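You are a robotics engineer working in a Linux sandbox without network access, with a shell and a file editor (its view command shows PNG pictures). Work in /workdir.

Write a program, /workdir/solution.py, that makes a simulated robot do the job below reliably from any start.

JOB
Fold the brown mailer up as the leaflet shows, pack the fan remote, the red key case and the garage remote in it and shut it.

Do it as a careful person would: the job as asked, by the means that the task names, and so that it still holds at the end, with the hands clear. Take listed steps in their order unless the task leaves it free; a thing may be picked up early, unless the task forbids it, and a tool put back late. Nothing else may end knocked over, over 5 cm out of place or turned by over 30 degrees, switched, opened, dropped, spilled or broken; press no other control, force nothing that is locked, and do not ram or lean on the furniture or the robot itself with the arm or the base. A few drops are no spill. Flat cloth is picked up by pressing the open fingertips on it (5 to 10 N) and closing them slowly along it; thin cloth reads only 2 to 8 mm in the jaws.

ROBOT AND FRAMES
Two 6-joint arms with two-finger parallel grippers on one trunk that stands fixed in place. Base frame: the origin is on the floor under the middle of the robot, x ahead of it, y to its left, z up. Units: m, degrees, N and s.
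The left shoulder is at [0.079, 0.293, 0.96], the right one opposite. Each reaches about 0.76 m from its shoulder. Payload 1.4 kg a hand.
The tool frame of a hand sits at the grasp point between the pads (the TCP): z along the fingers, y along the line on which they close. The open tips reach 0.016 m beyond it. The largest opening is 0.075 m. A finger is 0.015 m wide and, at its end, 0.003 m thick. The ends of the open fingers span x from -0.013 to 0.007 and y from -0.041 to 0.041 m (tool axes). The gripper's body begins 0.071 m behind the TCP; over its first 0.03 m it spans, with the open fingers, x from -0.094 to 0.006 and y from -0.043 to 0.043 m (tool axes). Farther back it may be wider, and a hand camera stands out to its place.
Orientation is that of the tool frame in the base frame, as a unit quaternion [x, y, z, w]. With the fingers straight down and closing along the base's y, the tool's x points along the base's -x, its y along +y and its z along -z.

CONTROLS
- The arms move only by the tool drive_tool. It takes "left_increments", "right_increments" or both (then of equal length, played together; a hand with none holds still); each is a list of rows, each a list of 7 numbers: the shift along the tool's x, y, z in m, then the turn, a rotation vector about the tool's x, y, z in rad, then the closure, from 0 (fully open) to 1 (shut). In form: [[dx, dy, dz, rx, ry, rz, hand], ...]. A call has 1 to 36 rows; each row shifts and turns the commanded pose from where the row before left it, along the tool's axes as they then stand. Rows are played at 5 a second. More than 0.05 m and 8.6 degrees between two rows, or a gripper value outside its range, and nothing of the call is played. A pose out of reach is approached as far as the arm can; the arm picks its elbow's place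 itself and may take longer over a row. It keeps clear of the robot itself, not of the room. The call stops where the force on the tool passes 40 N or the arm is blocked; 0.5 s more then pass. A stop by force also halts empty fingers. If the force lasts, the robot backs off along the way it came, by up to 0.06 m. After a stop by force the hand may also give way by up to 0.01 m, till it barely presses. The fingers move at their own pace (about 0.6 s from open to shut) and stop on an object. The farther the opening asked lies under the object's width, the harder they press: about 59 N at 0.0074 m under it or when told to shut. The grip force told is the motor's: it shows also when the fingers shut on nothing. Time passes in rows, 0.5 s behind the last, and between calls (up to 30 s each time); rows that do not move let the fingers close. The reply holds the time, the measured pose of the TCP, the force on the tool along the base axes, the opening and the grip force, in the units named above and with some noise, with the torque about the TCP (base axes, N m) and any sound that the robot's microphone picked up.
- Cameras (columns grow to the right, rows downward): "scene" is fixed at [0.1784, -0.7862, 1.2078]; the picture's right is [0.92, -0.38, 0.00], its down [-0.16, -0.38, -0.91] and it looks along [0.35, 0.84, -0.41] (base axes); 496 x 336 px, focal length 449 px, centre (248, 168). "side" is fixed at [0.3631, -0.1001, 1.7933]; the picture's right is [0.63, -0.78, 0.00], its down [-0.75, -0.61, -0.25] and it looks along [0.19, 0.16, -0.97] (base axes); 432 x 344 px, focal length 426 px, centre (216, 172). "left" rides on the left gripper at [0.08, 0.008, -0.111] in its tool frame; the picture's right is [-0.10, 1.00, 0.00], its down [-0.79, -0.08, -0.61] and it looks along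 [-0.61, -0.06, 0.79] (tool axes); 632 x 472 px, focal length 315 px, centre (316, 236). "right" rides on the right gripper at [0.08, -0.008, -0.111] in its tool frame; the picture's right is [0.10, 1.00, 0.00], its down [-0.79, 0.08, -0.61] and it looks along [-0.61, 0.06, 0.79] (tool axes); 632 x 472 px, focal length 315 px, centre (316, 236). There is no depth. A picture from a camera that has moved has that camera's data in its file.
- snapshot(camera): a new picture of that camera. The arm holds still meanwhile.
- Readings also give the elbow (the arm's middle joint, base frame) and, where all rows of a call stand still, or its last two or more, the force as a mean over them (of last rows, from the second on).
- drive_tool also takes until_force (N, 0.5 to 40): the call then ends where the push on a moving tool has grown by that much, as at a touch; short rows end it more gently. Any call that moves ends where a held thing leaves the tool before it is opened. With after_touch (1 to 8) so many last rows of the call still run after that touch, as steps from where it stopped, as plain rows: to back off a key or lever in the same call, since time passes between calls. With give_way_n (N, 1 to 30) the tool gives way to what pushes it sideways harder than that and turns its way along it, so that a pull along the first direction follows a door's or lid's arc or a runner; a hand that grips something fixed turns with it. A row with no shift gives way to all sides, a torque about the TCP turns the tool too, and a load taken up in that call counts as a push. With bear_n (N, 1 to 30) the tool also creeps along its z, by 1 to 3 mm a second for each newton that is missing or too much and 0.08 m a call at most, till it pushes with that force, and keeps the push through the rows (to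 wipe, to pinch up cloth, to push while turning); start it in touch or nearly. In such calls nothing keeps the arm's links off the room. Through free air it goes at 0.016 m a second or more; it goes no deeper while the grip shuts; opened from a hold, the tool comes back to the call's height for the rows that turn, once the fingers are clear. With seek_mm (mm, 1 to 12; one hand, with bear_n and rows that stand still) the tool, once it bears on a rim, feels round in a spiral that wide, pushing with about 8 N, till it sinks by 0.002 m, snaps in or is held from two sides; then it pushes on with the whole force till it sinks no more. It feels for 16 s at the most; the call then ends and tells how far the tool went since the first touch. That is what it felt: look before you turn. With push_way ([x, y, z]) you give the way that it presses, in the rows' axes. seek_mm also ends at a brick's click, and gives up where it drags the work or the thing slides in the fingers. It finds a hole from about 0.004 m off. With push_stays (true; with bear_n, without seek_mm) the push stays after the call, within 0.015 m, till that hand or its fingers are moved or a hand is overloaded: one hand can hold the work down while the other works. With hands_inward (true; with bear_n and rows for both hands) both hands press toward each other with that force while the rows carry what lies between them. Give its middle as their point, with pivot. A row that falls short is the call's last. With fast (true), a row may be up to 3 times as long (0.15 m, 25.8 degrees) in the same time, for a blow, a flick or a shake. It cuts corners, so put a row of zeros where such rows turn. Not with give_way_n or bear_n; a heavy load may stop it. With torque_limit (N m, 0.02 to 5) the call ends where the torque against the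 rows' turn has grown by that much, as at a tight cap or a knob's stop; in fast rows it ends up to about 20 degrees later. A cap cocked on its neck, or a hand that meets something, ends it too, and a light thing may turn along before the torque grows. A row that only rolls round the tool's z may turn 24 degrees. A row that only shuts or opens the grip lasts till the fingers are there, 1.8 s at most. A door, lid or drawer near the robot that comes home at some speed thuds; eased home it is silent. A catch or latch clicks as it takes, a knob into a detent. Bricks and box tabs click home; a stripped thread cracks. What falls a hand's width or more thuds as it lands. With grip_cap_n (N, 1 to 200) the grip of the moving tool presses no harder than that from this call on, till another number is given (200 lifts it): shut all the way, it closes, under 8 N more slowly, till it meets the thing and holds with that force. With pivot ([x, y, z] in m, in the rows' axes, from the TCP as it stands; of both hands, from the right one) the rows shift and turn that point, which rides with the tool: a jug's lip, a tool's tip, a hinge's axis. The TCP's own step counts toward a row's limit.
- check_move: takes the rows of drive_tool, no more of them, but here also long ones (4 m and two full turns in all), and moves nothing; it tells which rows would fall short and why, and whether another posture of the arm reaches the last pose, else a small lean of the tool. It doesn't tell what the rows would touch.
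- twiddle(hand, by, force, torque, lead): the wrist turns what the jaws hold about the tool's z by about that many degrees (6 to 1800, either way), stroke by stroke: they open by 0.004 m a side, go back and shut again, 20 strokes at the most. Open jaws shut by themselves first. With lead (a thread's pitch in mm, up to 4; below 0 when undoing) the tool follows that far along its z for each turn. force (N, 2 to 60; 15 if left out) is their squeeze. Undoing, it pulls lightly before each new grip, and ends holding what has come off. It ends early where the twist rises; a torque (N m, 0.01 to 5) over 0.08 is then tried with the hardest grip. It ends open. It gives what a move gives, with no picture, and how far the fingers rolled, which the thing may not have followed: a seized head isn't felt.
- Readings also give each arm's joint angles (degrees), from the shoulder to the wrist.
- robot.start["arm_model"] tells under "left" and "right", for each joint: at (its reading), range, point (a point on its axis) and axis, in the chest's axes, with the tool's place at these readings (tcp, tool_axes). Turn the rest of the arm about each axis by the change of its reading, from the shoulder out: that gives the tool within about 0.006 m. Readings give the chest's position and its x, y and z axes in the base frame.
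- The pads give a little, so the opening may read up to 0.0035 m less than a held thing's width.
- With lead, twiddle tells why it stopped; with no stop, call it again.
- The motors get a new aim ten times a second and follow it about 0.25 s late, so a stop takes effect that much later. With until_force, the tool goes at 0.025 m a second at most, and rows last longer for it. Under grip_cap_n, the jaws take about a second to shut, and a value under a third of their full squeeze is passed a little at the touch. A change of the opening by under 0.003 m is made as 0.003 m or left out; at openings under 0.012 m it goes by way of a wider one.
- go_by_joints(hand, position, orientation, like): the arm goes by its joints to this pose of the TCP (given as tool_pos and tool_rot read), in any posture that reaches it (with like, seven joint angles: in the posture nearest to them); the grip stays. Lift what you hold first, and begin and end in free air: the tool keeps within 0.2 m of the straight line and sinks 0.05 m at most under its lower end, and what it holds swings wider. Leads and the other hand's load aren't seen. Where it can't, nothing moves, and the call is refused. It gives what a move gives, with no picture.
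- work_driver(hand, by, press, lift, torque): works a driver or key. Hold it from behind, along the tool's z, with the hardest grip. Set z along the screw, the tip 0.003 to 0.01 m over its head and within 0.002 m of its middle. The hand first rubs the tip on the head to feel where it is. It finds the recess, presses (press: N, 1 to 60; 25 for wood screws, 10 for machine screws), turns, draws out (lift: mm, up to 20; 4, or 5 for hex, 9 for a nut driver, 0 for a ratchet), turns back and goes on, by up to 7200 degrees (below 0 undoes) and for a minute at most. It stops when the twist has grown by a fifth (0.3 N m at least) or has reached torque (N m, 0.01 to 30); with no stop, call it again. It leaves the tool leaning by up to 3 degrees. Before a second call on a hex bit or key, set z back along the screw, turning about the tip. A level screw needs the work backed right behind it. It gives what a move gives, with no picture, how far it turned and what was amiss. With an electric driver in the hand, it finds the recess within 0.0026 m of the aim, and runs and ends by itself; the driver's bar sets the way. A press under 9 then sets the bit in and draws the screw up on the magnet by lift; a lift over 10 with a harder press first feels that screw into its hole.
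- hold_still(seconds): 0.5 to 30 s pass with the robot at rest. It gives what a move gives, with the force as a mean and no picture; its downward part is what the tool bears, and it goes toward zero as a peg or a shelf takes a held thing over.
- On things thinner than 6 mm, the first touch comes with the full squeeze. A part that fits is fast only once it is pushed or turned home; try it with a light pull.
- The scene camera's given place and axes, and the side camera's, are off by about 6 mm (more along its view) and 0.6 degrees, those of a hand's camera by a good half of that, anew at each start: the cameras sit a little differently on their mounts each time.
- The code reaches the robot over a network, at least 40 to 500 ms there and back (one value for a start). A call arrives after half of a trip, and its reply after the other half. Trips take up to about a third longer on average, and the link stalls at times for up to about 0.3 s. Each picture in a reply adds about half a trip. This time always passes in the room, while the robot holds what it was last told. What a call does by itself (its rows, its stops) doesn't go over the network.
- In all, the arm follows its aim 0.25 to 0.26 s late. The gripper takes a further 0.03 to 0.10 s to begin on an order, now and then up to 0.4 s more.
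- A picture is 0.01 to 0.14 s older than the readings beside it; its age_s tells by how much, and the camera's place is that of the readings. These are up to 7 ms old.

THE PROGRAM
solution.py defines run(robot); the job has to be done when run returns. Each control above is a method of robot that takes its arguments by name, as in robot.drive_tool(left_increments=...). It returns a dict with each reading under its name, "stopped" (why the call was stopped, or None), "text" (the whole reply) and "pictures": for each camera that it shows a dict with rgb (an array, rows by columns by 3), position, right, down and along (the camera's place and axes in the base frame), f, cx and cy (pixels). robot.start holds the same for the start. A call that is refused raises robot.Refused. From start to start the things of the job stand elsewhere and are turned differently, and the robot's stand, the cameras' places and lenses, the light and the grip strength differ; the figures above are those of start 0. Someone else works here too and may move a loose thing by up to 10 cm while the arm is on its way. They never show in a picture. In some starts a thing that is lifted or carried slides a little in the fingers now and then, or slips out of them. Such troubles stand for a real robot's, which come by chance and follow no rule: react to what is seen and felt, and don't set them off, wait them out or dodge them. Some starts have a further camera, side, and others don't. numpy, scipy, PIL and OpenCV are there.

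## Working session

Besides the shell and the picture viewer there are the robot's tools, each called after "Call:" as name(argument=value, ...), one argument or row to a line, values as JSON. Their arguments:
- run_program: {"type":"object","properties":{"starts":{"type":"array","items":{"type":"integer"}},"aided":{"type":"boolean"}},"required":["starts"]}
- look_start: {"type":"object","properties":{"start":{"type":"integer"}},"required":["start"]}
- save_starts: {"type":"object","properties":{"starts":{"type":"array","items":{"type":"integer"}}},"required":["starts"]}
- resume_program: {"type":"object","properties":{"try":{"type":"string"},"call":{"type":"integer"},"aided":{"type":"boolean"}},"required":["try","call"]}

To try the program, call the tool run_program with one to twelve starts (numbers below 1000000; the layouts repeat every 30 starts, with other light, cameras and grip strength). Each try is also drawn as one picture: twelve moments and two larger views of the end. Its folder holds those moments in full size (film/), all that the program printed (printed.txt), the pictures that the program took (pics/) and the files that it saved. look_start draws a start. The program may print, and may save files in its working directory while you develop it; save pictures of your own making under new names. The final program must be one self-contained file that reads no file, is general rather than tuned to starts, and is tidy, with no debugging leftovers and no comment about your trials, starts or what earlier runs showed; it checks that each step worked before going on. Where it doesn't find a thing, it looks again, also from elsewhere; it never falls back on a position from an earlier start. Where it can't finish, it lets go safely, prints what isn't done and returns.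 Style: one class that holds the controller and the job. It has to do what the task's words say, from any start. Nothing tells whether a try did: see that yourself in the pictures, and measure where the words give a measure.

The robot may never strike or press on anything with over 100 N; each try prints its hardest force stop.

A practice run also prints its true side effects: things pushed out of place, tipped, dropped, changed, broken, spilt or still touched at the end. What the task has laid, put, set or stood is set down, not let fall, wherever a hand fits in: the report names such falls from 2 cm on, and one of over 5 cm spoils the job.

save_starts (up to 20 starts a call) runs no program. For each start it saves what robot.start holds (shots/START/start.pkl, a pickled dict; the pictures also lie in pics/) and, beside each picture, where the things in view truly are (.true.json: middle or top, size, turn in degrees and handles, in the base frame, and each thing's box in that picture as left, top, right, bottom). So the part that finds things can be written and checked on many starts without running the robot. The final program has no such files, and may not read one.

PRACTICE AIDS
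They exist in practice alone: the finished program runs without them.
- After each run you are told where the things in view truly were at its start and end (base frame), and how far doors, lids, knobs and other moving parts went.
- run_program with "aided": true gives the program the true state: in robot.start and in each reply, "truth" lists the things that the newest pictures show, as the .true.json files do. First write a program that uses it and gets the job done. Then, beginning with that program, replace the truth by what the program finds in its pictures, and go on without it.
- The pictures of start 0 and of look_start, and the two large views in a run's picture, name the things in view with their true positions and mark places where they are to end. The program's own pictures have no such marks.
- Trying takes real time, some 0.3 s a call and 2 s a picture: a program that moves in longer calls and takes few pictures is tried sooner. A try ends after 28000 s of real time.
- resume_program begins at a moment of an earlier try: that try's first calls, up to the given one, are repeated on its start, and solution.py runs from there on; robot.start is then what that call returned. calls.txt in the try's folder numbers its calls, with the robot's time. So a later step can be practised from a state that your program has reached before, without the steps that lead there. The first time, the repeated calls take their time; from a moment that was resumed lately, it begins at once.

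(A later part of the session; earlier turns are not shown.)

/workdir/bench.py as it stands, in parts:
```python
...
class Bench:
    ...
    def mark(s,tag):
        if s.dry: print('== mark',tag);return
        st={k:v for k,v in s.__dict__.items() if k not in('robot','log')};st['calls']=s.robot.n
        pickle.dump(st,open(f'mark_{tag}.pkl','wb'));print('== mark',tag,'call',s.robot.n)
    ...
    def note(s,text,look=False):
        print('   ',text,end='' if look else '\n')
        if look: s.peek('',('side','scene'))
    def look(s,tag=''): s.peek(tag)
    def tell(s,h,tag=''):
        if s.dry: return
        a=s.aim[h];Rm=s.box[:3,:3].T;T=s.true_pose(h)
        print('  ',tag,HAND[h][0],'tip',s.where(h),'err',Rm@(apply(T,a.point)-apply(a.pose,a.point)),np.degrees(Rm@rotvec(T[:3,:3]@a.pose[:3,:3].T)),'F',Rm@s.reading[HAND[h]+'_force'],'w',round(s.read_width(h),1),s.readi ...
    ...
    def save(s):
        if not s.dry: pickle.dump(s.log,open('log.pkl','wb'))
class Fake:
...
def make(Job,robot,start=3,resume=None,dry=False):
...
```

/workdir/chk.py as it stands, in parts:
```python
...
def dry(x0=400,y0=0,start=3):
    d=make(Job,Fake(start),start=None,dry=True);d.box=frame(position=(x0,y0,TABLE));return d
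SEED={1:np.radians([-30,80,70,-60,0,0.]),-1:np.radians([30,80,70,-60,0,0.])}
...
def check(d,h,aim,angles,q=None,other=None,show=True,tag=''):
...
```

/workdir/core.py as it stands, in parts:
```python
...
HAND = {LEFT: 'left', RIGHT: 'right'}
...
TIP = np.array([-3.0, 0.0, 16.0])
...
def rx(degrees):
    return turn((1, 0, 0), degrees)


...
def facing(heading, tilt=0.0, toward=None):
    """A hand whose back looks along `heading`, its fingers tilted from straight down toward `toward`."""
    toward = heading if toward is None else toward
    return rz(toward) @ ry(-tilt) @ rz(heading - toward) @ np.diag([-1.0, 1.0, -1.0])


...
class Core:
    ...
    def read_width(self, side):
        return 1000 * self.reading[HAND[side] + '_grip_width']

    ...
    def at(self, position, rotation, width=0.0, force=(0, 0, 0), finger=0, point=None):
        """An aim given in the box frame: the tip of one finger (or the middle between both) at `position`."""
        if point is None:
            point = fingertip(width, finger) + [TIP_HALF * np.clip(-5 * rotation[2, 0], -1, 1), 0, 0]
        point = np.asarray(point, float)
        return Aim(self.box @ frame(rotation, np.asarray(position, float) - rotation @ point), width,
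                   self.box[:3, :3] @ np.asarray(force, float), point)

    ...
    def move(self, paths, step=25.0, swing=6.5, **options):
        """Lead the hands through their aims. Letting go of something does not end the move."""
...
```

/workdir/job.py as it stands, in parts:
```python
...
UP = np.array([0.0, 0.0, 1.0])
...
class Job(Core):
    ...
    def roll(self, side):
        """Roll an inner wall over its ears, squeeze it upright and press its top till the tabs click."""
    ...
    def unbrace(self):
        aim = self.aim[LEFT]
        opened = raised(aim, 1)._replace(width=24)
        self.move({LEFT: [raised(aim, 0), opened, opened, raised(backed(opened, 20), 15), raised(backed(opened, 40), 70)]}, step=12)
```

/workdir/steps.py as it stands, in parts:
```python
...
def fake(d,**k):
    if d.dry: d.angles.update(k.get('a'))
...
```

```bash
cd /workdir; cat job.py; cat steps.py; cat solution.py
```

```text
from core import *

UP = np.array([0.0, 0.0, 1.0])
CARRIAGE = np.array([5.0, 0.0, -62.0])


def raised(aim, by):
    return aim._replace(pose=frame(position=by * UP) @ aim.pose, force=np.zeros(3))


def backed(aim, by):
    return aim._replace(pose=aim.pose @ frame(position=(0, 0, -by)), force=np.zeros(3))


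class Job(Core):
    def wait(self, seconds):
        self.reading = self.robot.hold_still(seconds=seconds)

    def park(self, side):
        self.move({side: self.at((-70, side * 230, 170), facing(-30 * side, 20), OPEN)})

    def hold_floor(self, side, x=0.0, y=25.0, hand=facing(0, 30), press=20.0, width=50.0):
        self.move({side: [self.at((x, side * y, z), hand, width) for z in (130, 15)]}, grip_cap_n=200)
        self.move({side: [self.at((x, side * y, 1), hand, width), self.at((x, side * y, 2), hand, width, -press * UP)]}, step=6)

    def withdraw(self, side, by=90.0):
        self.move({side: [raised(self.aim[side], 0), raised(self.aim[side], by)]})

    def pinch_up(self, side, hand, crease, outward, length, angle, end, ahead=18):
        """Take a panel between its crease and its edge and tip it up about the crease."""
        crease, outward = np.array([*crease, 0.0]), np.array([*outward, 0.0])
        axis, finger, press = np.cross(outward, UP), -np.sign(hand[:, 1] @ outward), 15.0
        tilt = max(-2.5, angle - ahead)
        span = length * np.cos(np.radians(angle - tilt))
        wide = OPEN if tilt < 0 else span + 11

        def inner(inside, height, tilt, width, force=0.0):
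            return self.at(crease - inside * outward + height * UP, turn(axis, tilt) @ hand, width, -force * UP, finger)

        def landed(width, height, force=0.0):
            aim = inner(9 - (wide - width) / 2 if tilt < 0 else 5, height + 2, tilt, width, force)
            return aim._replace(point=aim.point - [0, finger * 14 * (tilt < 0), 0])

        self.move({side: [raised(backed(landed(wide, 7), 30), 35), backed(landed(wide, 7), 30)]}, grip_cap_n=200)
        self.move({side: landed(wide, 7)}, step=12)
        self.settle(side)
        self.move({side: [landed(wide, -1), landed(wide, 0.5, press)]}, step=4)
        self.move({side: [landed(width, 0.5, press) for width in (*np.linspace(wide, span, 4)[1:], span, span)]})
        self.move({side: [landed(span, 0.5, press)._replace(width=span - 18)] * 4}, grip_cap_n=11)
        width = self.read_width(side)
        inside = (crease - self.where(side, inner(0, 0, tilt, width).point)) @ outward
        self.note(f'w {width:.1f} inside {inside:.1f}')
        self.move({side: [inner(inside, 2, t, width, press)._replace(width=span - 18) for t in (tilt, end)]}, swing=3)
        self.wait(3)
        self.note(f'w {self.read_width(side):.1f}', look=True)
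        opened = min(OPEN, width + 14)
        self.move({side: [inner(inside, 2, end, width, press * 0.7)._replace(width=opened)] * 3}, grip_cap_n=200)
        self.move({side: inner(inside, 2, end, width)._replace(width=opened)})
        self.move({side: [backed(self.aim[side], 35), raised(backed(self.aim[side], 35), 35)]})

    def hooked(self, panel, angles, edge, hand, width, finger, force, slope=0.0, depth=13.0):
        """A finger under a panel's edge or, once the panel has passed it, its tip on the panel's outer face."""
        pose = folded({**self.angles, **angles})[panel]
        normal, way = pose[:3, 2], hand @ rx(slope) @ UP
        outward = pose[:3, :3] @ np.cross(UP, PANELS[panel][2])
        passed = max(0.0, way @ normal)
        way = way - passed * (normal + outward)
        tip = apply(pose, (*edge, CARD / 2)) - CARD * normal + depth * way / np.linalg.norm(way)
        return self.at(tip, hand, width, force * normal, finger)

    def raise_front(self):
        def aim(angle, force=0.0):
            hand = ry(-np.interp(angle, [70, 110], [20, 0])) @ facing(90, 30)
            return self.hooked('front', {'front': angle}, (-122, -66), hand, OPEN, 1, force)

        start = aim(self.angles['front'])
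        start = start._replace(pose=frame(position=self.box[:3, :3] @ (-15, 0, 0)) @ start.pose)
        self.move({RIGHT: [raised(start, 60), start]})
        self.hold_floor(LEFT, 10, 35, facing(-90, 35))
        angles = np.linspace(self.angles['front'], 114, 16)
        self.move({RIGHT: [aim(angle, angle / 20) for angle in angles]}, step=12)
        self.wait(6)
        self.note('front', look=True)
        self.move({RIGHT: [aim(angle, max(0, angle - 70) / 8) for angle in np.linspace(114, 50, 8)]}, step=12)
        self.withdraw(RIGHT)

    def paddle(self, angle, force=0.0, out=76.0, under=3.0):
        """The right hand's shut fingers under the lid, close to its crease, with the back wall at `angle`."""
        pose, share = folded({'back': angle})['lid'], np.clip((angle - 24) / 86, 0, 1)
        hand = facing(10 + 70 * share, 70 - 4 * share, 84 + 4 * share)
        return self.at(apply(pose, (138, -out, -under)), hand, 0, force * pose[:3, 2], point=TIP)

    def raise_back(self):
        aim, start = self.paddle, self.angles['back']
        self.move({RIGHT: [raised(aim(start, 0, 175, 12), 90), aim(start, 0, 175, 12)]})
        self.hold_floor(LEFT, -32, 45, facing(0, 40), 24)
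        self.move({RIGHT: [aim(start, 0, 76, 12)] + [aim(angle, angle / 32) for angle in np.linspace(start, 116, 14)]}, step=14)
        self.wait(7)
        self.note('back', look=True)
        self.move({RIGHT: [aim(angle, max(0, angle - 65) / 16) for angle in np.linspace(110, 50, 7)] + [aim(50, 0, 175, 6)]})
        self.withdraw(RIGHT, 60)

    def fold_ear(self, side, wall, end=155.0):
        """Push an ear round with the shut fingers."""
        ear, way = (wall + ' ear', side), 1 if wall == 'back' else -1

        def aim(angle, force=0.0, out=128.0):
            pose = folded({wall: self.angles[wall], ear: angle})[ear]
            return self.at(apply(pose, (way * 87, side * out, -4)), facing(-90 * side, 52), 0, force * pose[:3, 2], point=TIP)

        start = self.at((way * 112, side * 128, 26), facing(-90 * side, 52), point=TIP)
        self.move({side: [raised(backed(start, 60), 50), backed(start, 60), start]})
        self.move({side: [aim(angle, angle / 60) for angle in np.linspace(0, end, 11)]}, step=12)
        self.wait(5)
        self.note(f'ear', look=True)
        self.move({side: [aim(130, 1.2), aim(105, 0.4), aim(80), backed(aim(80), 60)]})

    def raise_side(self, side, hold=True):
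        hand = rx(-48 * side) @ facing(0, 20)

        def aim(out, height, push=0.0):
            return self.at((0, side * out, height), hand, 0, (0, -side * push, 0.4 * push), -side)

        self.move({side: [aim(238, 110), aim(238, 10)]})
        if hold:
            self.hold_floor(-side)
        self.settle(side)
        self.move({side: [aim(216, 10), aim(204, 24, 1), aim(186, 36, 1)]}, step=8)
        self.note('lifted', look=True)
        self.move({side: [aim(160, 42, 1.5), aim(135, 45, 2)]}, step=10)
        self.note('lifted', look=True)
        self.move({side: [aim(110, 47, 3), aim(88, 47, 4)]}, step=10)
        self.wait(5)
        self.note('pushed', look=True)
        self.move({side: [aim(105, 47, 1), aim(135, 45), backed(aim(135, 45), 40)]})

    def rolled(self, side, total, force=(0, 0)):
        """The jaws astride a side wall whose inner wall has been turned by `total` from flat."""
        bend = (total - 90) / 2
        pose = folded({('outer', side): 90, ('top', side): bend, ('inner', side): bend})['inner', side]
        tip = apply(pose, (0, side * 205, -1.5))
        lean = np.interp(total, [120, 150, 180, 210, 240, 270], [55, 50, 30, 15, 5, 0])
        width = (94.7 - side * tip[1]) / np.cos(np.radians(lean)) - 1.5 if total >= 150 else 62
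        return self.at(tip, rx(-lean * side) @ facing(0, 25), width, (0, -side * force[0], -force[1]), -side)

    def brace(self):
        """Stand the front and back walls upright and leave the left hand holding both by their left ears.

        It grips the back ear and lays its fingers down on the front ear, while the right hand holds the front wall.
        """
        def wall(angle, width=0.0, press=0.0):
            tip = apply(folded({'front': angle})['front'], (-95, -42, CARD / 2))
            return self.at(tip, ry(angle - 90) @ facing(90, 27), width, -press * UP, point=TIP)

        def ear(angle, bend, width=0.0, press=0.0):
            name = 'back ear', LEFT
            move = folded({'back': angle, name: bend})[name] @ inverse(folded({'back': 88, name: 90})[name])
            aim = self.at(apply(move, (33, 90, 34)), move[:3, :3] @ facing(0, 55), width, -press * UP, point=TIP)
            return aim._replace(point=np.array([5.0, 0.0, -28.0]))

        front, back, bend = self.angles['front'], self.angles['back'], self.angles['back ear', LEFT]
        starts = {LEFT: ear(back, bend, 30), RIGHT: wall(front, 30)}
        self.move({side: [raised(backed(aim, 45), 50), backed(aim, 45)] for side, aim in starts.items()}, grip_cap_n=200)
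        self.move(starts, step=10)
        for side in SIDES:
            self.settle(side)
        self.move({side: [aim._replace(width=0)] * 6 for side, aim in starts.items()}, grip_cap_n=25)
        self.note(f'grips {self.read_width(1):.1f} {self.read_width(-1):.1f}', look=True)
        self.move({RIGHT: [wall(front + t * (91 - front), 0, 4 + 6 * t) for t in np.linspace(0, 1, 8)]}, step=6, swing=4)
        self.note('front', look=True)
        self.move({LEFT: [ear(back + t * (88 - back), bend + t * (90 - bend), 0, 2 * t) for t in np.linspace(0, 1, 8)]}, step=6, swing=4)
        self.note('back', look=True)
        self.move({LEFT: ear(89, 90, 0, 16)})
        self.note('pressed', look=True)
        self.move({RIGHT: [wall(91), wall(91, 30), wall(91, 30), backed(wall(91, 30), 50)]})

    def roll(self, side):
        """Roll an inner wall over its ears, squeeze it upright and press its top till the tabs click."""
        def astride(height, width, force=0.0, tilt=48):
            aim = self.at((1.3 * (tilt - 25), side * 89.5, height), facing(0, tilt), width, point=TIP)
            return aim._replace(point=CARRIAGE, force=-force * UP)

        start = self.rolled(side, 120)
        face = apply(folded(self.angles)['inner', side], (0, side * 205, -16))
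        outside = self.at(face, start.pose[:3, :3].T.dot(self.box[:3, :3]).T, start.width, finger=-side)
        self.move({side: [raised(backed(outside, 30), 20), outside]}, grip_cap_n=15)
        self.move({side: start}, step=12)
        self.note('120', look=True)
        self.move({side: [self.rolled(side, total, (1.5, 2)) for total in np.linspace(120, 180, 7)]}, step=8, swing=5)
        self.note('180', look=True)
        self.move({side: [self.rolled(side, total, (1.5, 2)) for total in np.linspace(180, 265, 10)]}, step=8, swing=5)
        self.note('265', look=True)
        upright = self.at((0, side * 89.7, 22), facing(0, 25), 0, point=TIP)
        heard = False
        for squeeze in (15, 25, 35, 50):
            self.move({side: [upright] * 6}, grip_cap_n=squeeze)
            heard = 'click' in self.reading['text']
            self.note(f'squeeze {squeeze} {self.read_width(side):.1f} {self.reading[HAND[side]+"_grasp_force"]}', look=True)
            if heard:
                break
        return heard

    def unbrace(self):
        aim = self.aim[LEFT]
        opened = raised(aim, 1)._replace(width=24)
        self.move({LEFT: [raised(aim, 0), opened, opened, raised(backed(opened, 20), 15), raised(backed(opened, 40), 70)]}, step=12)
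"the experiment's stages (truth-aided)"
from bench import *
from job import *
def fake(d,**k):
    if d.dry: d.angles.update(k.get('a'))
def back(d):
    d.raise_back();fake(d,a={'back':61,('wing',-1):15});d.withdraw(1);d.look('back');d.mark('back')
    return d.angles['back']>55
def front(d):
    d.move({1:d.at((-30,200,150),facing(-30,20),50)})
    for i in range(4):
        a=d.angles['front'];lean,end=(0,30) if a<5 else (25,40)
        d.pinch_up(-1,facing(90,lean),(-59,-50),(-1,0),63,a,end);fake(d,a={'front':22});d.look('rel')
        if d.angles['front']>=14: break
    else: return
    d.raise_front();fake(d,a={'front':66});d.withdraw(1);d.look('front');d.mark('front')
    return d.angles['front']>55
def ears(d,s):
    d.move({s:d.at((-30,s*220,130),facing(-60*s,40),0)})
    d.hold_floor(-s)
    for w in ('front','back'):
        d.fold_ear(s,w);fake(d,a={(w+' ear',s):80});d.look(w+' ear')
    d.withdraw(-s,120);d.mark(f'ears{s}')
    return min(d.angles['front ear',s],d.angles['back ear',s])>55
def side(d,s):
    d.move({-s:[raised(d.aim[-s],max(0,150-d.where(-s)[2])),d.at((-30,-s*190,170),facing(0,20),50)]})
    for i in range(4):
        a=d.angles['inner',s]+d.angles['top',s];end=37
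        d.pinch_up(s,facing(0,20),(-6,s*163.2),(0,s),60,a,end);fake(d,a={('inner',s):22});d.look('rel')
        if d.angles['inner',s]+d.angles['top',s]>=14: break
    else: return
    d.raise_side(s);fake(d,a={('outer',s):50,('inner',s):25});d.withdraw(-s,120);d.look('side');d.mark(f'side{s}')
    return d.angles['outer',s]>35
def brace(d):
    d.move({-1:[raised(d.aim[-1],110)],1:d.at((30,110,150),facing(0,15),30)})
    d.brace();d.tell(1);fake(d,a={'front':90,'back':90})
    d.move({-1:[raised(d.aim[-1],60),d.at((-20,-210,170),rx(40)@facing(0,25),50)]});d.look('free')
    d.mark('braced');return min(d.angles['front'],d.angles['back'])>82
def left(d):
    s=1
    d.unbrace();d.look('unbraced')
    for i in range(3):
        a=d.angles['inner',s]+d.angles['top',s]
        if a>=14: break
        d.pinch_up(s,facing(0,23),(-12,s*163.2),(0,s),60,a,37);fake(d,a={('inner',s):22});d.look('rel')
    d.raise_side(s,False);fake(d,a={('outer',s):58,('inner',s):22});d.look('side');d.mark('side1')
    return d.angles['outer',s]>35
import sys; sys.path.insert(0,'/workdir')
from steps import *
def run(robot,dry=False):
    d=make(Job,robot,3,resume=(62,'braced'),dry=dry)
    try: job(d)
    finally: d.save()
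def job(d):
    ok=d.roll(-1);fake(d,a={('outer',-1):90,('top',-1):90,('inner',-1):90});d.look('rolled');d.mark('rolled-1')
    if not(ok or d.dry): return
    d.move({-1:d.aim[-1]._replace(force=-8*UP)})
    if not left(d): return
    d.roll(1);d.look('rolled');d.mark('rolled1')
if __name__=='__main__': run(Fake(),True)
```

```bash
cd /workdir; cat bench.py; cat chk.py
```

```text
"development wrapper: truth, logs, checkpoints, offline dry runs"
import pickle,json,glob,os,sys
from core import *
np.set_printoptions(precision=1,suppress=True,linewidth=170)
OFF={3:{1:[0.51,-0.31,1.04,-2.05,0.21,0.42,-1.6,0.3,3.2,0.96,-0.52],-1:[-0.88,-0.58,0.9,3.96,-1.88,1.69,18.6,-0.2,-0.6,-0.83,0.03]},
     8:{1:[0.15,-0.02,0.53,1.26,0.92,1.82,6.2,-2.2,0.2,0.72,-0.58],-1:[0.35,-1.02,1.47,-1.47,1.46,-1.88,0,4.4,-0.9,-0.45,-0.29]}}
NAMES={'front wall':'front','back wall':'back','lid':'lid','tuck flap':'flap'}
for s_,n_ in HAND.items():
    for a_,b_ in (('front ear','front ear'),('back ear','back ear'),('outer wall','outer'),('wall top','top'),('inner wall','inner'),('lid wing','wing')): NAMES[f'{n_} {a_}']=(b_,s_)
def short(k): return {'front':'FW','back':'BW','lid':'LID','flap':'TF'}[k] if isinstance(k,str) else 'LR'[k[1]<0]+{'front ear':'FE','back ear':'BE','outer':'O','top':'T','inner':'I','wing':'W'}[k[0]]
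def showang(a): return ' '.join(f'{short(k)}{a[k]:.0f}' for k in PANELS if k in a and abs(a[k])>0.7)
def spheres(c,side,q,width):
    T,P,A=c.forward(side,q);w=width/2
    S=[(P[2]+(P[3]-P[2])*t,22,'fore') for t in np.linspace(0,0.9,8)]+[(P[3],53,'w1'),(P[4]+A[4]*side*28,37,'w2')]
    L=[((-44,0,z),27,'roll') for z in np.linspace(-210,-100,5)]+[((x,y,-80),9,'plate') for x in np.linspace(-85.5,-2.5,5) for y in np.linspace(-41,41,5)]
    for s in(-1,1): L+=[((-3,s*w,5),8,'tip'),((-36,s*(w+17),-45),11,'fing')]
    L+=[((90,8*side,-112),16,'cam'),((30,8*side,-115),8,'boom')]
    S+=[(apply(T,p),r,n) for p,r,n in L]
    return np.array([s[0] for s in S]),np.array([s[1] for s in S]),[s[2] for s in S]
def hand_points(side,width):
    P=[];N=[]
    for f in(-1,1):
        for t in np.linspace(0.15,1,10):
            for u in np.linspace(0,1,5):
                for v in(0,1): P.append([4-u*(12+67*t),f*(width/2+v*(3+23*t)),16-76*t]);N.append(f'fing{f:+d}')
    for x in np.linspace(-94,6,8):
        for y in np.linspace(-43,43,7):
            for z in(-71,-100): P.append([x,y,z]);N.append('plate')
    for z in np.linspace(-100,-200,6):
        for a in np.arange(0,6.28,0.7): P.append([-44+29*np.cos(a),29*np.sin(a),z]);N.append('motor')
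    for x in np.linspace(6,80,8): P.append([x,8*side,-115]);N.append('boom')
    for d in np.r_[np.eye(3),-np.eye(3)]: P.append(np.array([88,8*side,-114])+12*d);N.append('cam')
    return np.array(P),N
def panel_gap(P,angles):
    "distance of points (box frame) to each panel"
    out={}
    for k,T in folded(angles).items():
        X=apply(inverse(T),P);poly=np.array(PANELS[k][3],float);a=poly;b=np.roll(poly,-1,0);e=b-a
        d=X[:,None,:2]-a;t=np.clip((d*e).sum(2)/(e*e).sum(1),0,1);dist=np.linalg.norm(d-t[...,None]*e,axis=2).min(1)
        ins=(((a[:,1]>X[:,None,1])!=(b[:,1]>X[:,None,1]))&(d[...,0]<e[:,0]*d[...,1]/np.where(e[:,1]==0,1e-9,e[:,1]))).sum(1)%2==1
        out[k]=np.hypot(np.where(ins,0,dist),X[:,2]-1.5)-1.5
    return out
class Counter:
    def __init__(s,robot,n=0): s.r=robot;s.n=n;s.start=robot.start;s.Refused=getattr(robot,'Refused',RuntimeError)
    def __getattr__(s,k):
        f=getattr(s.r,k)
        def g(**a):
            s.n+=1;r=f(**a)
            if r.get('stopped'): print('  STOP',s.n,r['stopped'])
            for l in r.get('text','').split('\n'):
                if 'sound' in l or 'heard' in l or 'out of reach' in l: print('  !',s.n,l[:200])
            return r
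        return g
class Bench:
    dry=False
    def begin(s,robot,start,resume=None):
        s.log=[];s.worst={};s.truth={}
        if resume:
            run,tag=resume;st=pickle.load(open(glob.glob(f'/workdir/runs/{run:03d}_*/mark_{tag}.pkl')[0],'rb'));n=st.pop('calls');st.pop('dry',0);st.pop('settle',0);s.__dict__.update(st);s.robot=Counter(robot,n)
            if s.dry: robot.T={h:s.command[h].copy() for h in SIDES}
            return
        s.base_init(Counter(robot))
        if start in OFF:
            for h in SIDES:
                o=OFF[start][h];p=s.chain[h]['points'][0];s.offset[h]=np.radians(o[:6]);s.mount[h]=frame(position=p+o[6:9])@frame(spin(np.radians(o[9:]+[0])))@frame(position=-p);s.take_over(h)
            s.peek('start')
    def mark(s,tag):
        if s.dry: print('== mark',tag);return
        st={k:v for k,v in s.__dict__.items() if k not in('robot','log')};st['calls']=s.robot.n
        pickle.dump(st,open(f'mark_{tag}.pkl','wb'));print('== mark',tag,'call',s.robot.n)
    def peek(s,tag='',cams=('side',),use=True):
        if s.dry:
            if tag!='start': print('  --',tag,showang(s.angles))
            return
        a={};m=None
        for c in cams:
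            r=s.robot.snapshot(camera=c);tr={t['name']:t for t in r.get('truth') or []};s.truth.update(tr)
            s.log.append(dict(tag=tag,cam=c,pic=r['pictures'][c],r={k:v for k,v in s.reading.items() if k not in('pictures','text')},truth=r.get('truth'),call=s.robot.n))
            a.update({NAMES[k[13:]]:t['now'] for k,t in tr.items() if 'now' in t and k[13:] in NAMES});m=tr.get('brown mailer',m)
        if use:
            s.angles.update(a)
            if m: s.box=frame(rz(m['yaw']+90),[m['centre'][0]*1000,m['centre'][1]*1000,TABLE])
        print('  [%d]'%(len(s.log)-1),tag,'t',s.reading['t'],showang(a),'|',m and (m['centre'],m['yaw']+90,m['tilt']))
    def note(s,text,look=False):
        print('   ',text,end='' if look else '\n')
        if look: s.peek('',('side','scene'))
    def look(s,tag=''): s.peek(tag)
    def tell(s,h,tag=''):
        if s.dry: return
        a=s.aim[h];Rm=s.box[:3,:3].T;T=s.true_pose(h)
        print('  ',tag,HAND[h][0],'tip',s.where(h),'err',Rm@(apply(T,a.point)-apply(a.pose,a.point)),np.degrees(Rm@rotvec(T[:3,:3]@a.pose[:3,:3].T)),'F',Rm@s.reading[HAND[h]+'_force'],'w',round(s.read_width(h),1),s.reading[HAND[h]+'_grasp_force'])
    def low(s,key,v,what):
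        if key not in s.worst or v<s.worst[key][0]: s.worst[key]=(v,what)
    def note_miss(s,h,q,miss):
        if miss>2: s.low('UNREACH',-miss,(HAND[h],np.degrees(q).round()))
        lim=s.chain[h]['range'];m=np.degrees(np.minimum(q-lim[:,0],lim[:,1]-q))
        if m.min()<4: s.low('LIMIT',m.min(),(HAND[h],int(m.argmin())))
    def note_step(s):
        S={h:spheres(s,h,s.joints[h],s.aim[h].width) for h in SIDES};(p,r,n),(p2,r2,n2)=S[1],S[-1]
        D=np.linalg.norm(p[:,None]-p2,axis=2)-r[:,None]-r2;i,j=np.unravel_index(D.argmin(),D.shape)
        if D.min()<15: s.low('HANDS',D.min(),(n[i],n2[j]))
        for h,(p,r,n) in S.items():
            d=np.linalg.norm(np.maximum(np.abs(p-[-40,0,827.5])-[200,433,27.5],0),axis=1)-r
            if d.min()<15: s.low('PLATFORM',d.min(),(HAND[h],n[d.argmin()]))
            if s.dry:
                P,N=hand_points(h,s.aim[h].width);P=apply(inverse(s.box)@s.aim[h].pose,P);z=np.where([k[0]=='f' for k in N],99,P[:,2])
                if z.min()<10: s.low('TABLE',z.min(),(HAND[h],N[z.argmin()]))
                for k,d in panel_gap(P,s.angles).items():
                    if d.min()<3: s.low(f'touch {HAND[h][0]} '+('floor' if k=='floor' else short(k)),d.min(),N[d.argmin()])
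    def drive(s,rows,**kw):
        if s.worst: print('  WARN',s.robot.n+1,'; '.join(f'{k} {v[0]:.0f} {v[1]}' for k,v in s.worst.items()));s.worst={}
        return super().drive(rows,**kw)
    def save(s):
        if not s.dry: pickle.dump(s.log,open('log.pkl','wb'))
class Fake:
    "offline stand-in: goes exactly where it is told"
    def __init__(s,start=3):
        s.start=pickle.load(open(f'/workdir/shots/{start}/start.pkl','rb'));s.r=dict(s.start,stopped=None,text='')
        s.T={h:frame(Rotation.from_quat(s.r[HAND[h]+'_tool_rot']).as_matrix(),1000*np.array(s.r[HAND[h]+'_tool_pos'])) for h in SIDES}
    def drive_tool(s,**k):
        for h,n in HAND.items():
            for row in k.get(n+'_increments',[]):
                assert np.linalg.norm(row[:3])<0.05 and np.linalg.norm(row[3:6])<np.radians(8.6),row
                s.T[h]=s.T[h]@frame(spin(row[3:6]),1000*np.array(row[:3]));s.r[n+'_grip_width']=0.075*(1-row[6]) if k.get('grip_cap_n',200)>100 else s.r[n+'_grip_width']
            s.r[n+'_tool_pos']=s.T[h][:3,3]/1000;s.r[n+'_tool_rot']=Rotation.from_matrix(s.T[h][:3,:3]).as_quat()
        return dict(s.r)
    def hold_still(s,**k): return dict(s.r)
def make(Job,robot,start=3,resume=None,dry=False):
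    class B(Bench,Job):
        def __init__(s): pass
        def base_init(s,r): Job.__init__(s,r)
    b=B();b.dry=dry
    b.begin(robot,start,resume)
    if dry: b.settle=lambda *a,**k:None;b.true_pose=lambda h,j=None:b.aim[h].pose
    if dry and not resume: b.box=frame(position=(400,0,TABLE))
    return b
def go(d,paths,**k):
    if not d.move(paths,**k): raise Unfinished('stop')
from bench import *
from job import *
def dry(x0=400,y0=0,start=3):
    d=make(Job,Fake(start),start=None,dry=True);d.box=frame(position=(x0,y0,TABLE));return d
SEED={1:np.radians([-30,80,70,-60,0,0.]),-1:np.radians([30,80,70,-60,0,0.])}
def ik(d,h,aim,q=None):
    best=None
    for q0 in ([q] if q is not None else [])+[d.joints[h]]:
        j,m=d.joints_for(h,aim.pose,q0)
        if best is None or m<best[1]: best=(j,m)
        if m<0.5: break
    j,m=best;lim=d.chain[h]['range'];return j,m,np.degrees(np.minimum(j-lim[:,0],lim[:,1]-j))
def check(d,h,aim,angles,q=None,other=None,show=True,tag=''):
    j,m,mar=ik(d,h,aim,q)
    P,N=hand_points(h,aim.width);P=apply(inverse(d.box)@aim.pose,P);z=np.where([k[0]=='f' for k in N],99,P[:,2])
    S,r,n=spheres(d,h,j,aim.width);Sb=apply(inverse(d.box),S);arm=[i for i,k in enumerate(n) if k in('fore','w1','w2')]
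    za=(Sb[arm,2]-r[arm]).min()
    pl=(np.linalg.norm(np.maximum(np.abs(S-[-40,0,827.5])-[200,433,27.5],0),axis=1)-r).min()
    A={**d.angles,**angles};g={k:(v.min(),N[v.argmin()]) for k,v in panel_gap(P,A).items()}
    for k,v in panel_gap(Sb[arm],A).items():
        if (v-r[arm]).min()<g[k][0]: g[k]=((v-r[arm]).min(),'arm')
    hh=99
    if other is not None:
        j2,_,_=ik(d,-h,other);S2,r2,n2=spheres(d,-h,j2,other.width);D=np.linalg.norm(S[:,None]-S2,axis=2)-r[:,None]-r2;hh=D.min()
    if show: print(tag,f'miss {m:.0f} lim {mar.min():.0f}(j{mar.argmin()}) table {z.min():.0f} {N[z.argmin()]} fz {P[:,2].min():.0f} arm {za:.0f} plat {pl:.0f} hands {hh:.0f} |',' '.join(f"{'floor' if k=='floor' else short(k)}:{v[0]:.0f}{v[1]}" for k,v in g.items() if v[0]<8))
    return j,dict(miss=m,lim=mar.min(),table=min(z.min(),za),plat=pl,hands=hh,g=g)
```

Call:
resume_program(
  try="062_start3",
  call=214,
  aided=true,
)

```text
start 3: the program ran to its end; ended at 477 s after 23 calls; force stops 0; side effects: parcel left back ear is still touched; parcel right side is still touched; parcel right inner is still touched; parcel left front ear is still touched; picture: runs/063_start3/film.png
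truly, at the start (base frame, m): brown mailer middle [0.422, -0.046, 0.741], turned -88.0 degrees; fan remote middle [0.529, 0.18, 0.748], turned -78.0 degrees; brown mailer inside top [0.426, -0.046, 0.743], turned -88.0 degrees; red key case middle [0.342, -0.4, 0.748], turned 69.0 degrees; garage remote middle [0.316, 0.246, 0.748], turned 164.0 degrees; brown mailer right front ear middle [0.337, -0.165, 0.741], turned to -0.0 degrees (shut 90.0, open 0.0); brown mailer front wall middle [0.332, -0.049, 0.741], turned to 0.0 degrees (shut 90.0, open 0.0); brown mailer left front ear middle [0.328, 0.067, 0.741], turned to -0.0 degrees (shut 90.0, open 0.0); brown mailer right outer wall middle [0.427, -0.171, 0.741], turned to -0.0 degrees (shut 90.0, open 0.0); brown mailer right wall top middle [0.428, -0.206, 0.741], turned to 0.0 degrees (shut 90.0, open 0.0); brown mailer left wall top middle [0.416, 0.114, 0.741], turned to 0.0 degrees (shut 90.0, open 0.0); brown mailer left outer wall middle [0.417, 0.079, 0.741], turned to -0.0 degrees (shut 90.0, open 0.0); brown mailer left inner wall middle [0.415, 0.148, 0.741], turned to 0.0 degrees (shut 90.0, open 0.0); brown mailer right inner wall middle [0.429, -0.24, 0.741], turned to 0.0 degrees (shut 90.0, open 0.0); brown mailer right back ear middle [0.515, -0.159, 0.741], turned to 0.0 degrees (shut 90.0, open 0.0); brown mailer back wall middle [0.513, -0.042, 0.741], turned to -0.0 degrees (shut 90.0, open 0.0)
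truly, at the end (base frame, m): brown mailer middle [0.416, -0.036, 0.741], turned -89.0 degrees; fan remote middle [0.529, 0.18, 0.748], turned -78.0 degrees; brown mailer inside top [0.42, -0.036, 0.743], turned -89.0 degrees; red key case middle [0.342, -0.4, 0.748], turned 69.0 degrees; garage remote middle [0.316, 0.246, 0.748], turned 164.0 degrees; brown mailer right inner wall middle [0.418, -0.114, 0.775], turned to 81.8 degrees (shut 90.0, open 0.0); brown mailer right outer wall middle [0.418, -0.129, 0.773], turned to 90.2 degrees (shut 90.0, open 0.0); brown mailer left back ear middle [0.446, 0.055, 0.772], turned to 90.2 degrees (shut 90.0, open 0.0); brown mailer right wall top middle [0.418, -0.125, 0.805], turned to 83.6 degrees (shut 90.0, open 0.0); brown mailer right front ear middle [0.383, -0.127, 0.774], turned to 89.7 degrees (shut 90.0, open 0.0); brown mailer right back ear middle [0.451, -0.125, 0.772], turned to 89.7 degrees (shut 90.0, open 0.0); brown mailer left front ear middle [0.378, 0.048, 0.774], turned to 101.7 degrees (shut 90.0, open 0.0); brown mailer left outer wall middle [0.413, 0.089, 0.742], turned to 0.0 degrees (shut 90.0, open 0.0); brown mailer left wall top middle [0.412, 0.124, 0.742], turned to -0.0 degrees (shut 90.0, open 0.0); brown mailer left lid wing middle [0.473, 0.071, 0.863], turned to -0.0 degrees (shut 90.0, open 0.0); brown mailer back wall middle [0.475, -0.034, 0.773], turned to 89.7 degrees (shut 90.0, open 0.0)
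truly, parts that move: brown mailer right front ear turns from 90 (shut) to 0 (open) degrees: -0 at the start, -0 to 96.7 on the way, 89.7 at the end; brown mailer front wall turns from 90 (shut) to 0 (open) degrees: 0 at the start, 0 to 90.7 on the way, 85.4 at the end; brown mailer left front ear turns from 90 (shut) to 0 (open) degrees: -0 at the start, -0 to 101.7 on the way, 101.7 at the end; brown mailer right outer wall turns from 90 (shut) to 0 (open) degrees: -0 at the start, -0 to 90.4 on the way, 90.2 at the end; brown mailer right wall top turns from 90 (shut) to 0 (open) degrees: 0 at the start, 0 to 96.1 on the way, 83.6 at the end; brown mailer left wall top turns from 90 (shut) to 0 (open) degrees: 0 at the start, 0 to 0 on the way, -0 at the end; brown mailer left outer wall turns from 90 (shut) to 0 (open) degrees: -0 at the start, -0 to -0 on the way, 0 at the end; brown mailer left inner wall turns from 90 (shut) to 0 (open) degrees: 0 at the start, 0 to 0 on the way, -0 at the end
    120  [1]  t 457.1 LFE102 LBE90 RFE97 RBE92 RO90 RT4 RI24 RW1 | ([0.416, -0.036, 0.742], 1.0, 0)
    180  [3]  t 461.3 LFE102 LBE90 RFE97 RBE92 RO90 RT44 RI47 RW1 | ([0.416, -0.036, 0.741], 1.0, 0)
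    265  [5]  t 465.0 BW90 LFE102 LBE90 RFE90 RBE90 RO89 RT95 RI67 | ([0.416, -0.036, 0.742], 1.0, 0)
    squeeze 15 21.5 14.3  [7]  t 467.8 BW90 LFE102 LBE90 RFE90 RBE90 RO89 RT94 RI68 | ([0.416, -0.036, 0.741], 1.0, 0)
    squeeze 25 20.7 25.2  [9]  t 470.6 BW90 LFE102 LBE90 RFE90 RBE90 RO89 RT91 RI72 | ([0.416, -0.036, 0.741], 1.0, 0)
    squeeze 35 20.4 31.4  [11]  t 473.3 BW90 LFE102 LBE90 RFE90 RBE90 RO90 RT89 RI74 | ([0.416, -0.036, 0.741], 1.0, 0)
    squeeze 50 19.2 50.4  [13]  t 476.1 BW90 LFE102 LBE90 RFE90 RBE90 RO90 RT84 RI81 | ([0.416, -0.036, 0.741], 1.0, 0)
  [14] rolled t 476.1 BW90 LFE102 LBE90 RFE90 RBE90 RO90 RT84 RI81 | ([0.416, -0.036, 0.741], 1.0, 0)
== mark rolled-1 call 237
```

```bash
cd /workdir
python3 - <<'E'
import re
s=open('job.py').read()
a=s.index("        upright = self.at((0, side * 89.7, 22)");b=s.index("    def unbrace")
s=s[:a]+'''        heard = False
        for lean, squeeze in ((-14, 15), (-14, 28), (-14, 42), (-24, 42), (0, 42), (8, 42), (-20, 55), (5, 55)):
            aim = self.at((0, side * 89.7, 20), rx(-lean * side) @ facing(0, 25), 0, -3 * UP, point=TIP)
            self.move({side: [aim] * 6}, grip_cap_n=squeeze, swing=4)
            heard = 'click' in self.reading['text']
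            self.note(f'lean {lean} squeeze {squeeze} {self.read_width(side):.1f} {self.reading[HAND[side]+"_grasp_force"]}', look=True)
            self.tell(side)
            if heard:
                break
        self.move({side: self.at((0, side * 89.7, 20), facing(0, 25), 0, -3 * UP, point=TIP)})
        return heard

'''+s[b:]
open('job.py','w').write(s)
s=open('steps.py').read()
s=s.replace("    d.unbrace();d.look('unbraced')\n","    d.unbrace();d.look('unbraced')\n")
open('steps.py','w').write(s)
E
cat > solution.py <<'E'
import sys; sys.path.insert(0,'/workdir')
from steps import *
def run(robot,dry=False):
    d=make(Job,robot,3,resume=(62,'braced'),dry=dry)
    try: job(d)
    finally: d.save()
def job(d):
    ok=d.roll(-1);fake(d,a={('outer',-1):90,('top',-1):90,('inner',-1):90});d.look('rolled');d.mark('rolled-1')
    if not(ok or d.dry): return
    d.move({-1:d.at((0,-89.7,20),facing(-25,25,0) if 0 else facing(0,45),0,-8*UP,point=TIP)}) if 0 else d.move({-1:d.aim[-1]._replace(force=-8*UP)})
    d.unbrace();d.look('unbraced');d.mark('unbraced')
if __name__=='__main__': run(Fake(),True)
E
python3 solution.py | grep -E "WARN|Err|mark" | cut -c1-220
```

```text
  WARN 215 touch l LBE -1 fing-1
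  WARN 216 touch l LBE -1 fing-1; touch r RI -1 fing+1; touch r RT -1 fing-1; touch r RO 3 fing-1
  WARN 217 touch l LBE -1 fing-1; touch r RO -0 fing-1; touch r RT -1 fing-1; touch r RI -1 fing-1
  WARN 218 touch l LBE -1 fing-1; touch r RI -1 plate; touch r RFE 1 fing+1
  WARN 219 touch l LBE -1 fing-1; touch r RFE -1 fing-1; touch r RBE -1 fing-1; HANDS 2 ('w2', 'w2')
  WARN 220 HANDS 2 ('w2', 'w2'); touch l LBE -1 fing-1; touch r RFE -1 fing-1; touch r RBE 1 fing-1
  WARN 221 HANDS 2 ('w2', 'w2'); touch l LBE -1 fing-1; touch r RFE -1 fing-1; touch r RBE 1 fing-1
  WARN 222 HANDS -19 ('w2', 'w2'); touch l LBE -1 fing-1; touch r RFE -1 fing-1; touch r RBE -1 fing-1
  WARN 223 HANDS -13 ('w2', 'w2'); touch l LBE -1 fing-1; touch r RFE -1 fing-1; touch r RBE -1 fing-1; touch r RI 2 plate
  WARN 224 touch l LBE -1 fing-1; touch r RFE -1 fing+1; touch r RBE 1 fing-1; touch r RI -1 plate
  WARN 225 touch l LBE -1 fing-1; touch r RFE -1 fing-1; touch r RBE -1 fing-1; touch r RI -1 plate; HANDS -13 ('w2', 'w2')
  WARN 226 HANDS -5 ('w2', 'w2'); touch l LBE -1 fing-1; touch r RFE -1 fing-1; touch r RBE -1 fing-1; touch r RI -1 plate
  WARN 227 touch l LBE -1 fing-1; touch r RFE -1 fing+1; touch r RBE -0 fing-1; touch r RI 2 plate
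== mark rolled-1
  WARN 228 touch l LBE -1 fing-1; touch r RFE -1 fing+1; touch r RBE -0 fing-1; touch r RO 1 fing-1; touch r RT -1 fing-1; touch r RI 2 fing+1
  WARN 229 touch l LBE -1 fing-1; touch r RFE -1 fing+1; touch r RBE -0 fing-1; touch r RO 1 fing-1; touch r RT -1 fing-1; touch r RI 2 fing+1
== mark unbraced
```

```bash
cd /workdir; cat > t1.py <<'E'
from chk import *
d=dry(416,-36)
A={'front':88,'back':90,('front ear',1):100,('back ear',1):90,('front ear',-1):90,('back ear',-1):90,('outer',-1):90,('top',-1):90,('inner',-1):75}
L=d.at((33,90,34),facing(0,55),2,point=TIP)
d.joints[1]=SEED[1]
for lean in(-14,-22):
  for tilt,x in((10,-22),(15,-14),(20,-5),(25,0),(35,5),(45,15)):
    a=d.at((x,-89.7,20),rx(lean)@facing(0,tilt),28,point=TIP)
    check(d,-1,a,A,q=SEED[-1],other=L,tag=f'{lean} {tilt} {x}')
E
python3 t1.py
```

```text
-14 10 -22 miss 0 lim 47(j3) table 91 plate fz 25 arm 165 plat 105 hands 35 | LID:-11arm TF:-23arm RFE:3fing-1 RBE:8fing-1 RO:-1fing-1 RT:-1fing-1 RI:1fing+1 RW:5plate
-14 15 -14 miss 0 lim 53(j3) table 89 plate fz 24 arm 171 plat 103 hands 33 | LID:-1arm TF:-14arm RFE:3fing-1 RBE:7fing-1 RO:-1fing-1 RT:-1fing-1 RI:0fing+1 RW:6plate
-14 20 -5 miss 0 lim 60(j3) table 86 plate fz 23 arm 174 plat 104 hands 32 | LID:7plate TF:-6arm RFE:3fing-1 RBE:5fing-1 RO:-1fing-1 RT:-1fing-1 RI:-0fing+1 RW:7plate
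-14 25 0 miss 0 lim 63(j4) table 82 plate fz 22 arm 177 plat 102 hands 25 | TF:7arm RFE:3fing-1 RBE:5fing-1 RO:-1fing-1 RT:-1fing-1 RI:-1fing+1
-14 35 5 miss 0 lim 56(j2) table 65 cam fz 20 arm 177 plat 95 hands 7 | RFE:2fing-1 RBE:5fing-1 RO:-1fing-1 RT:-1fing-1 RI:-1fing+1
-14 45 15 miss 0 lim 48(j2) table 40 cam fz 18 arm 173 plat 100 hands 4 | FW:7plate RFE:2fing-1 RBE:5fing-1 RO:-1fing-1 RT:-0fing-1 RI:-1fing+1
-22 10 -22 miss 0 lim 39(j3) table 82 plate fz 22 arm 151 plat 105 hands 9 | LID:-19arm TF:-21arm RFE:-1fing-1 RBE:6fing-1 RO:-1fing-1 RT:-1fing-1 RI:-1fing-1 RW:5plate
-22 15 -14 miss 0 lim 45(j3) table 80 plate fz 21 arm 156 plat 103 hands 4 | LID:-9arm TF:-12arm RFE:-1fing-1 RBE:4fing-1 RO:-1fing-1 RT:-1fing-1 RI:-1fing-1 RW:6plate
-22 20 -5 miss 0 lim 52(j3) table 77 plate fz 20 arm 160 plat 104 hands 1 | LID:-0arm TF:-5arm RFE:-1fing-1 RBE:2fing-1 RO:-1fing-1 RT:-1fing-1 RI:-1fing-1 RW:7plate
-22 25 0 miss 0 lim 56(j4) table 73 plate fz 19 arm 162 plat 102 hands 1 | TF:7arm RFE:-1fing-1 RBE:1fing-1 RO:-1fing-1 RT:-1fing-1 RI:-1fing+1
-22 35 5 miss 0 lim 51(j4) table 64 cam fz 17 arm 164 plat 95 hands -11 | FW:7plate RFE:-1fing-1 RBE:1fing-1 RO:-1fing-1 RT:-1fing-1 RI:-1fing+1
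-22 45 15 miss 0 lim 47(j4) table 41 cam fz 15 arm 162 plat 100 hands -16 | FW:6plate RFE:-1fing-1 RBE:1fing-1 RO:-1fing-1 RT:-0fing-1 RI:-1fing+1
```

```bash
cd /workdir; sed -i 's/((-14, 15), (-14, 28), (-14, 42), (-24, 42), (0, 42), (8, 42), (-20, 55), (5, 55))/((-10, 15), (-10, 28), (-10, 42), (0, 42), (10, 42), (-10, 55), (8, 55))/' job.py; python3 solution.py | grep -E "HANDS|Err|mark" | cut -c1-220
```

```text
  WARN 219 touch l LBE -1 fing-1; touch r RFE -1 fing-1; touch r RBE -1 fing-1; HANDS 14 ('w2', 'w2')
  WARN 220 HANDS 14 ('w2', 'w2'); touch l LBE -1 fing-1; touch r RFE -1 fing-1; touch r RBE 0 fing-1
  WARN 221 HANDS 14 ('w2', 'w2'); touch l LBE -1 fing-1; touch r RFE -1 fing-1; touch r RBE 0 fing-1
  WARN 224 touch l LBE -1 fing-1; touch r RFE -1 fing-1; touch r RBE -1 fing-1; touch r RI -0 plate; HANDS 14 ('w2', 'w2')
== mark rolled-1
== mark unbraced
```

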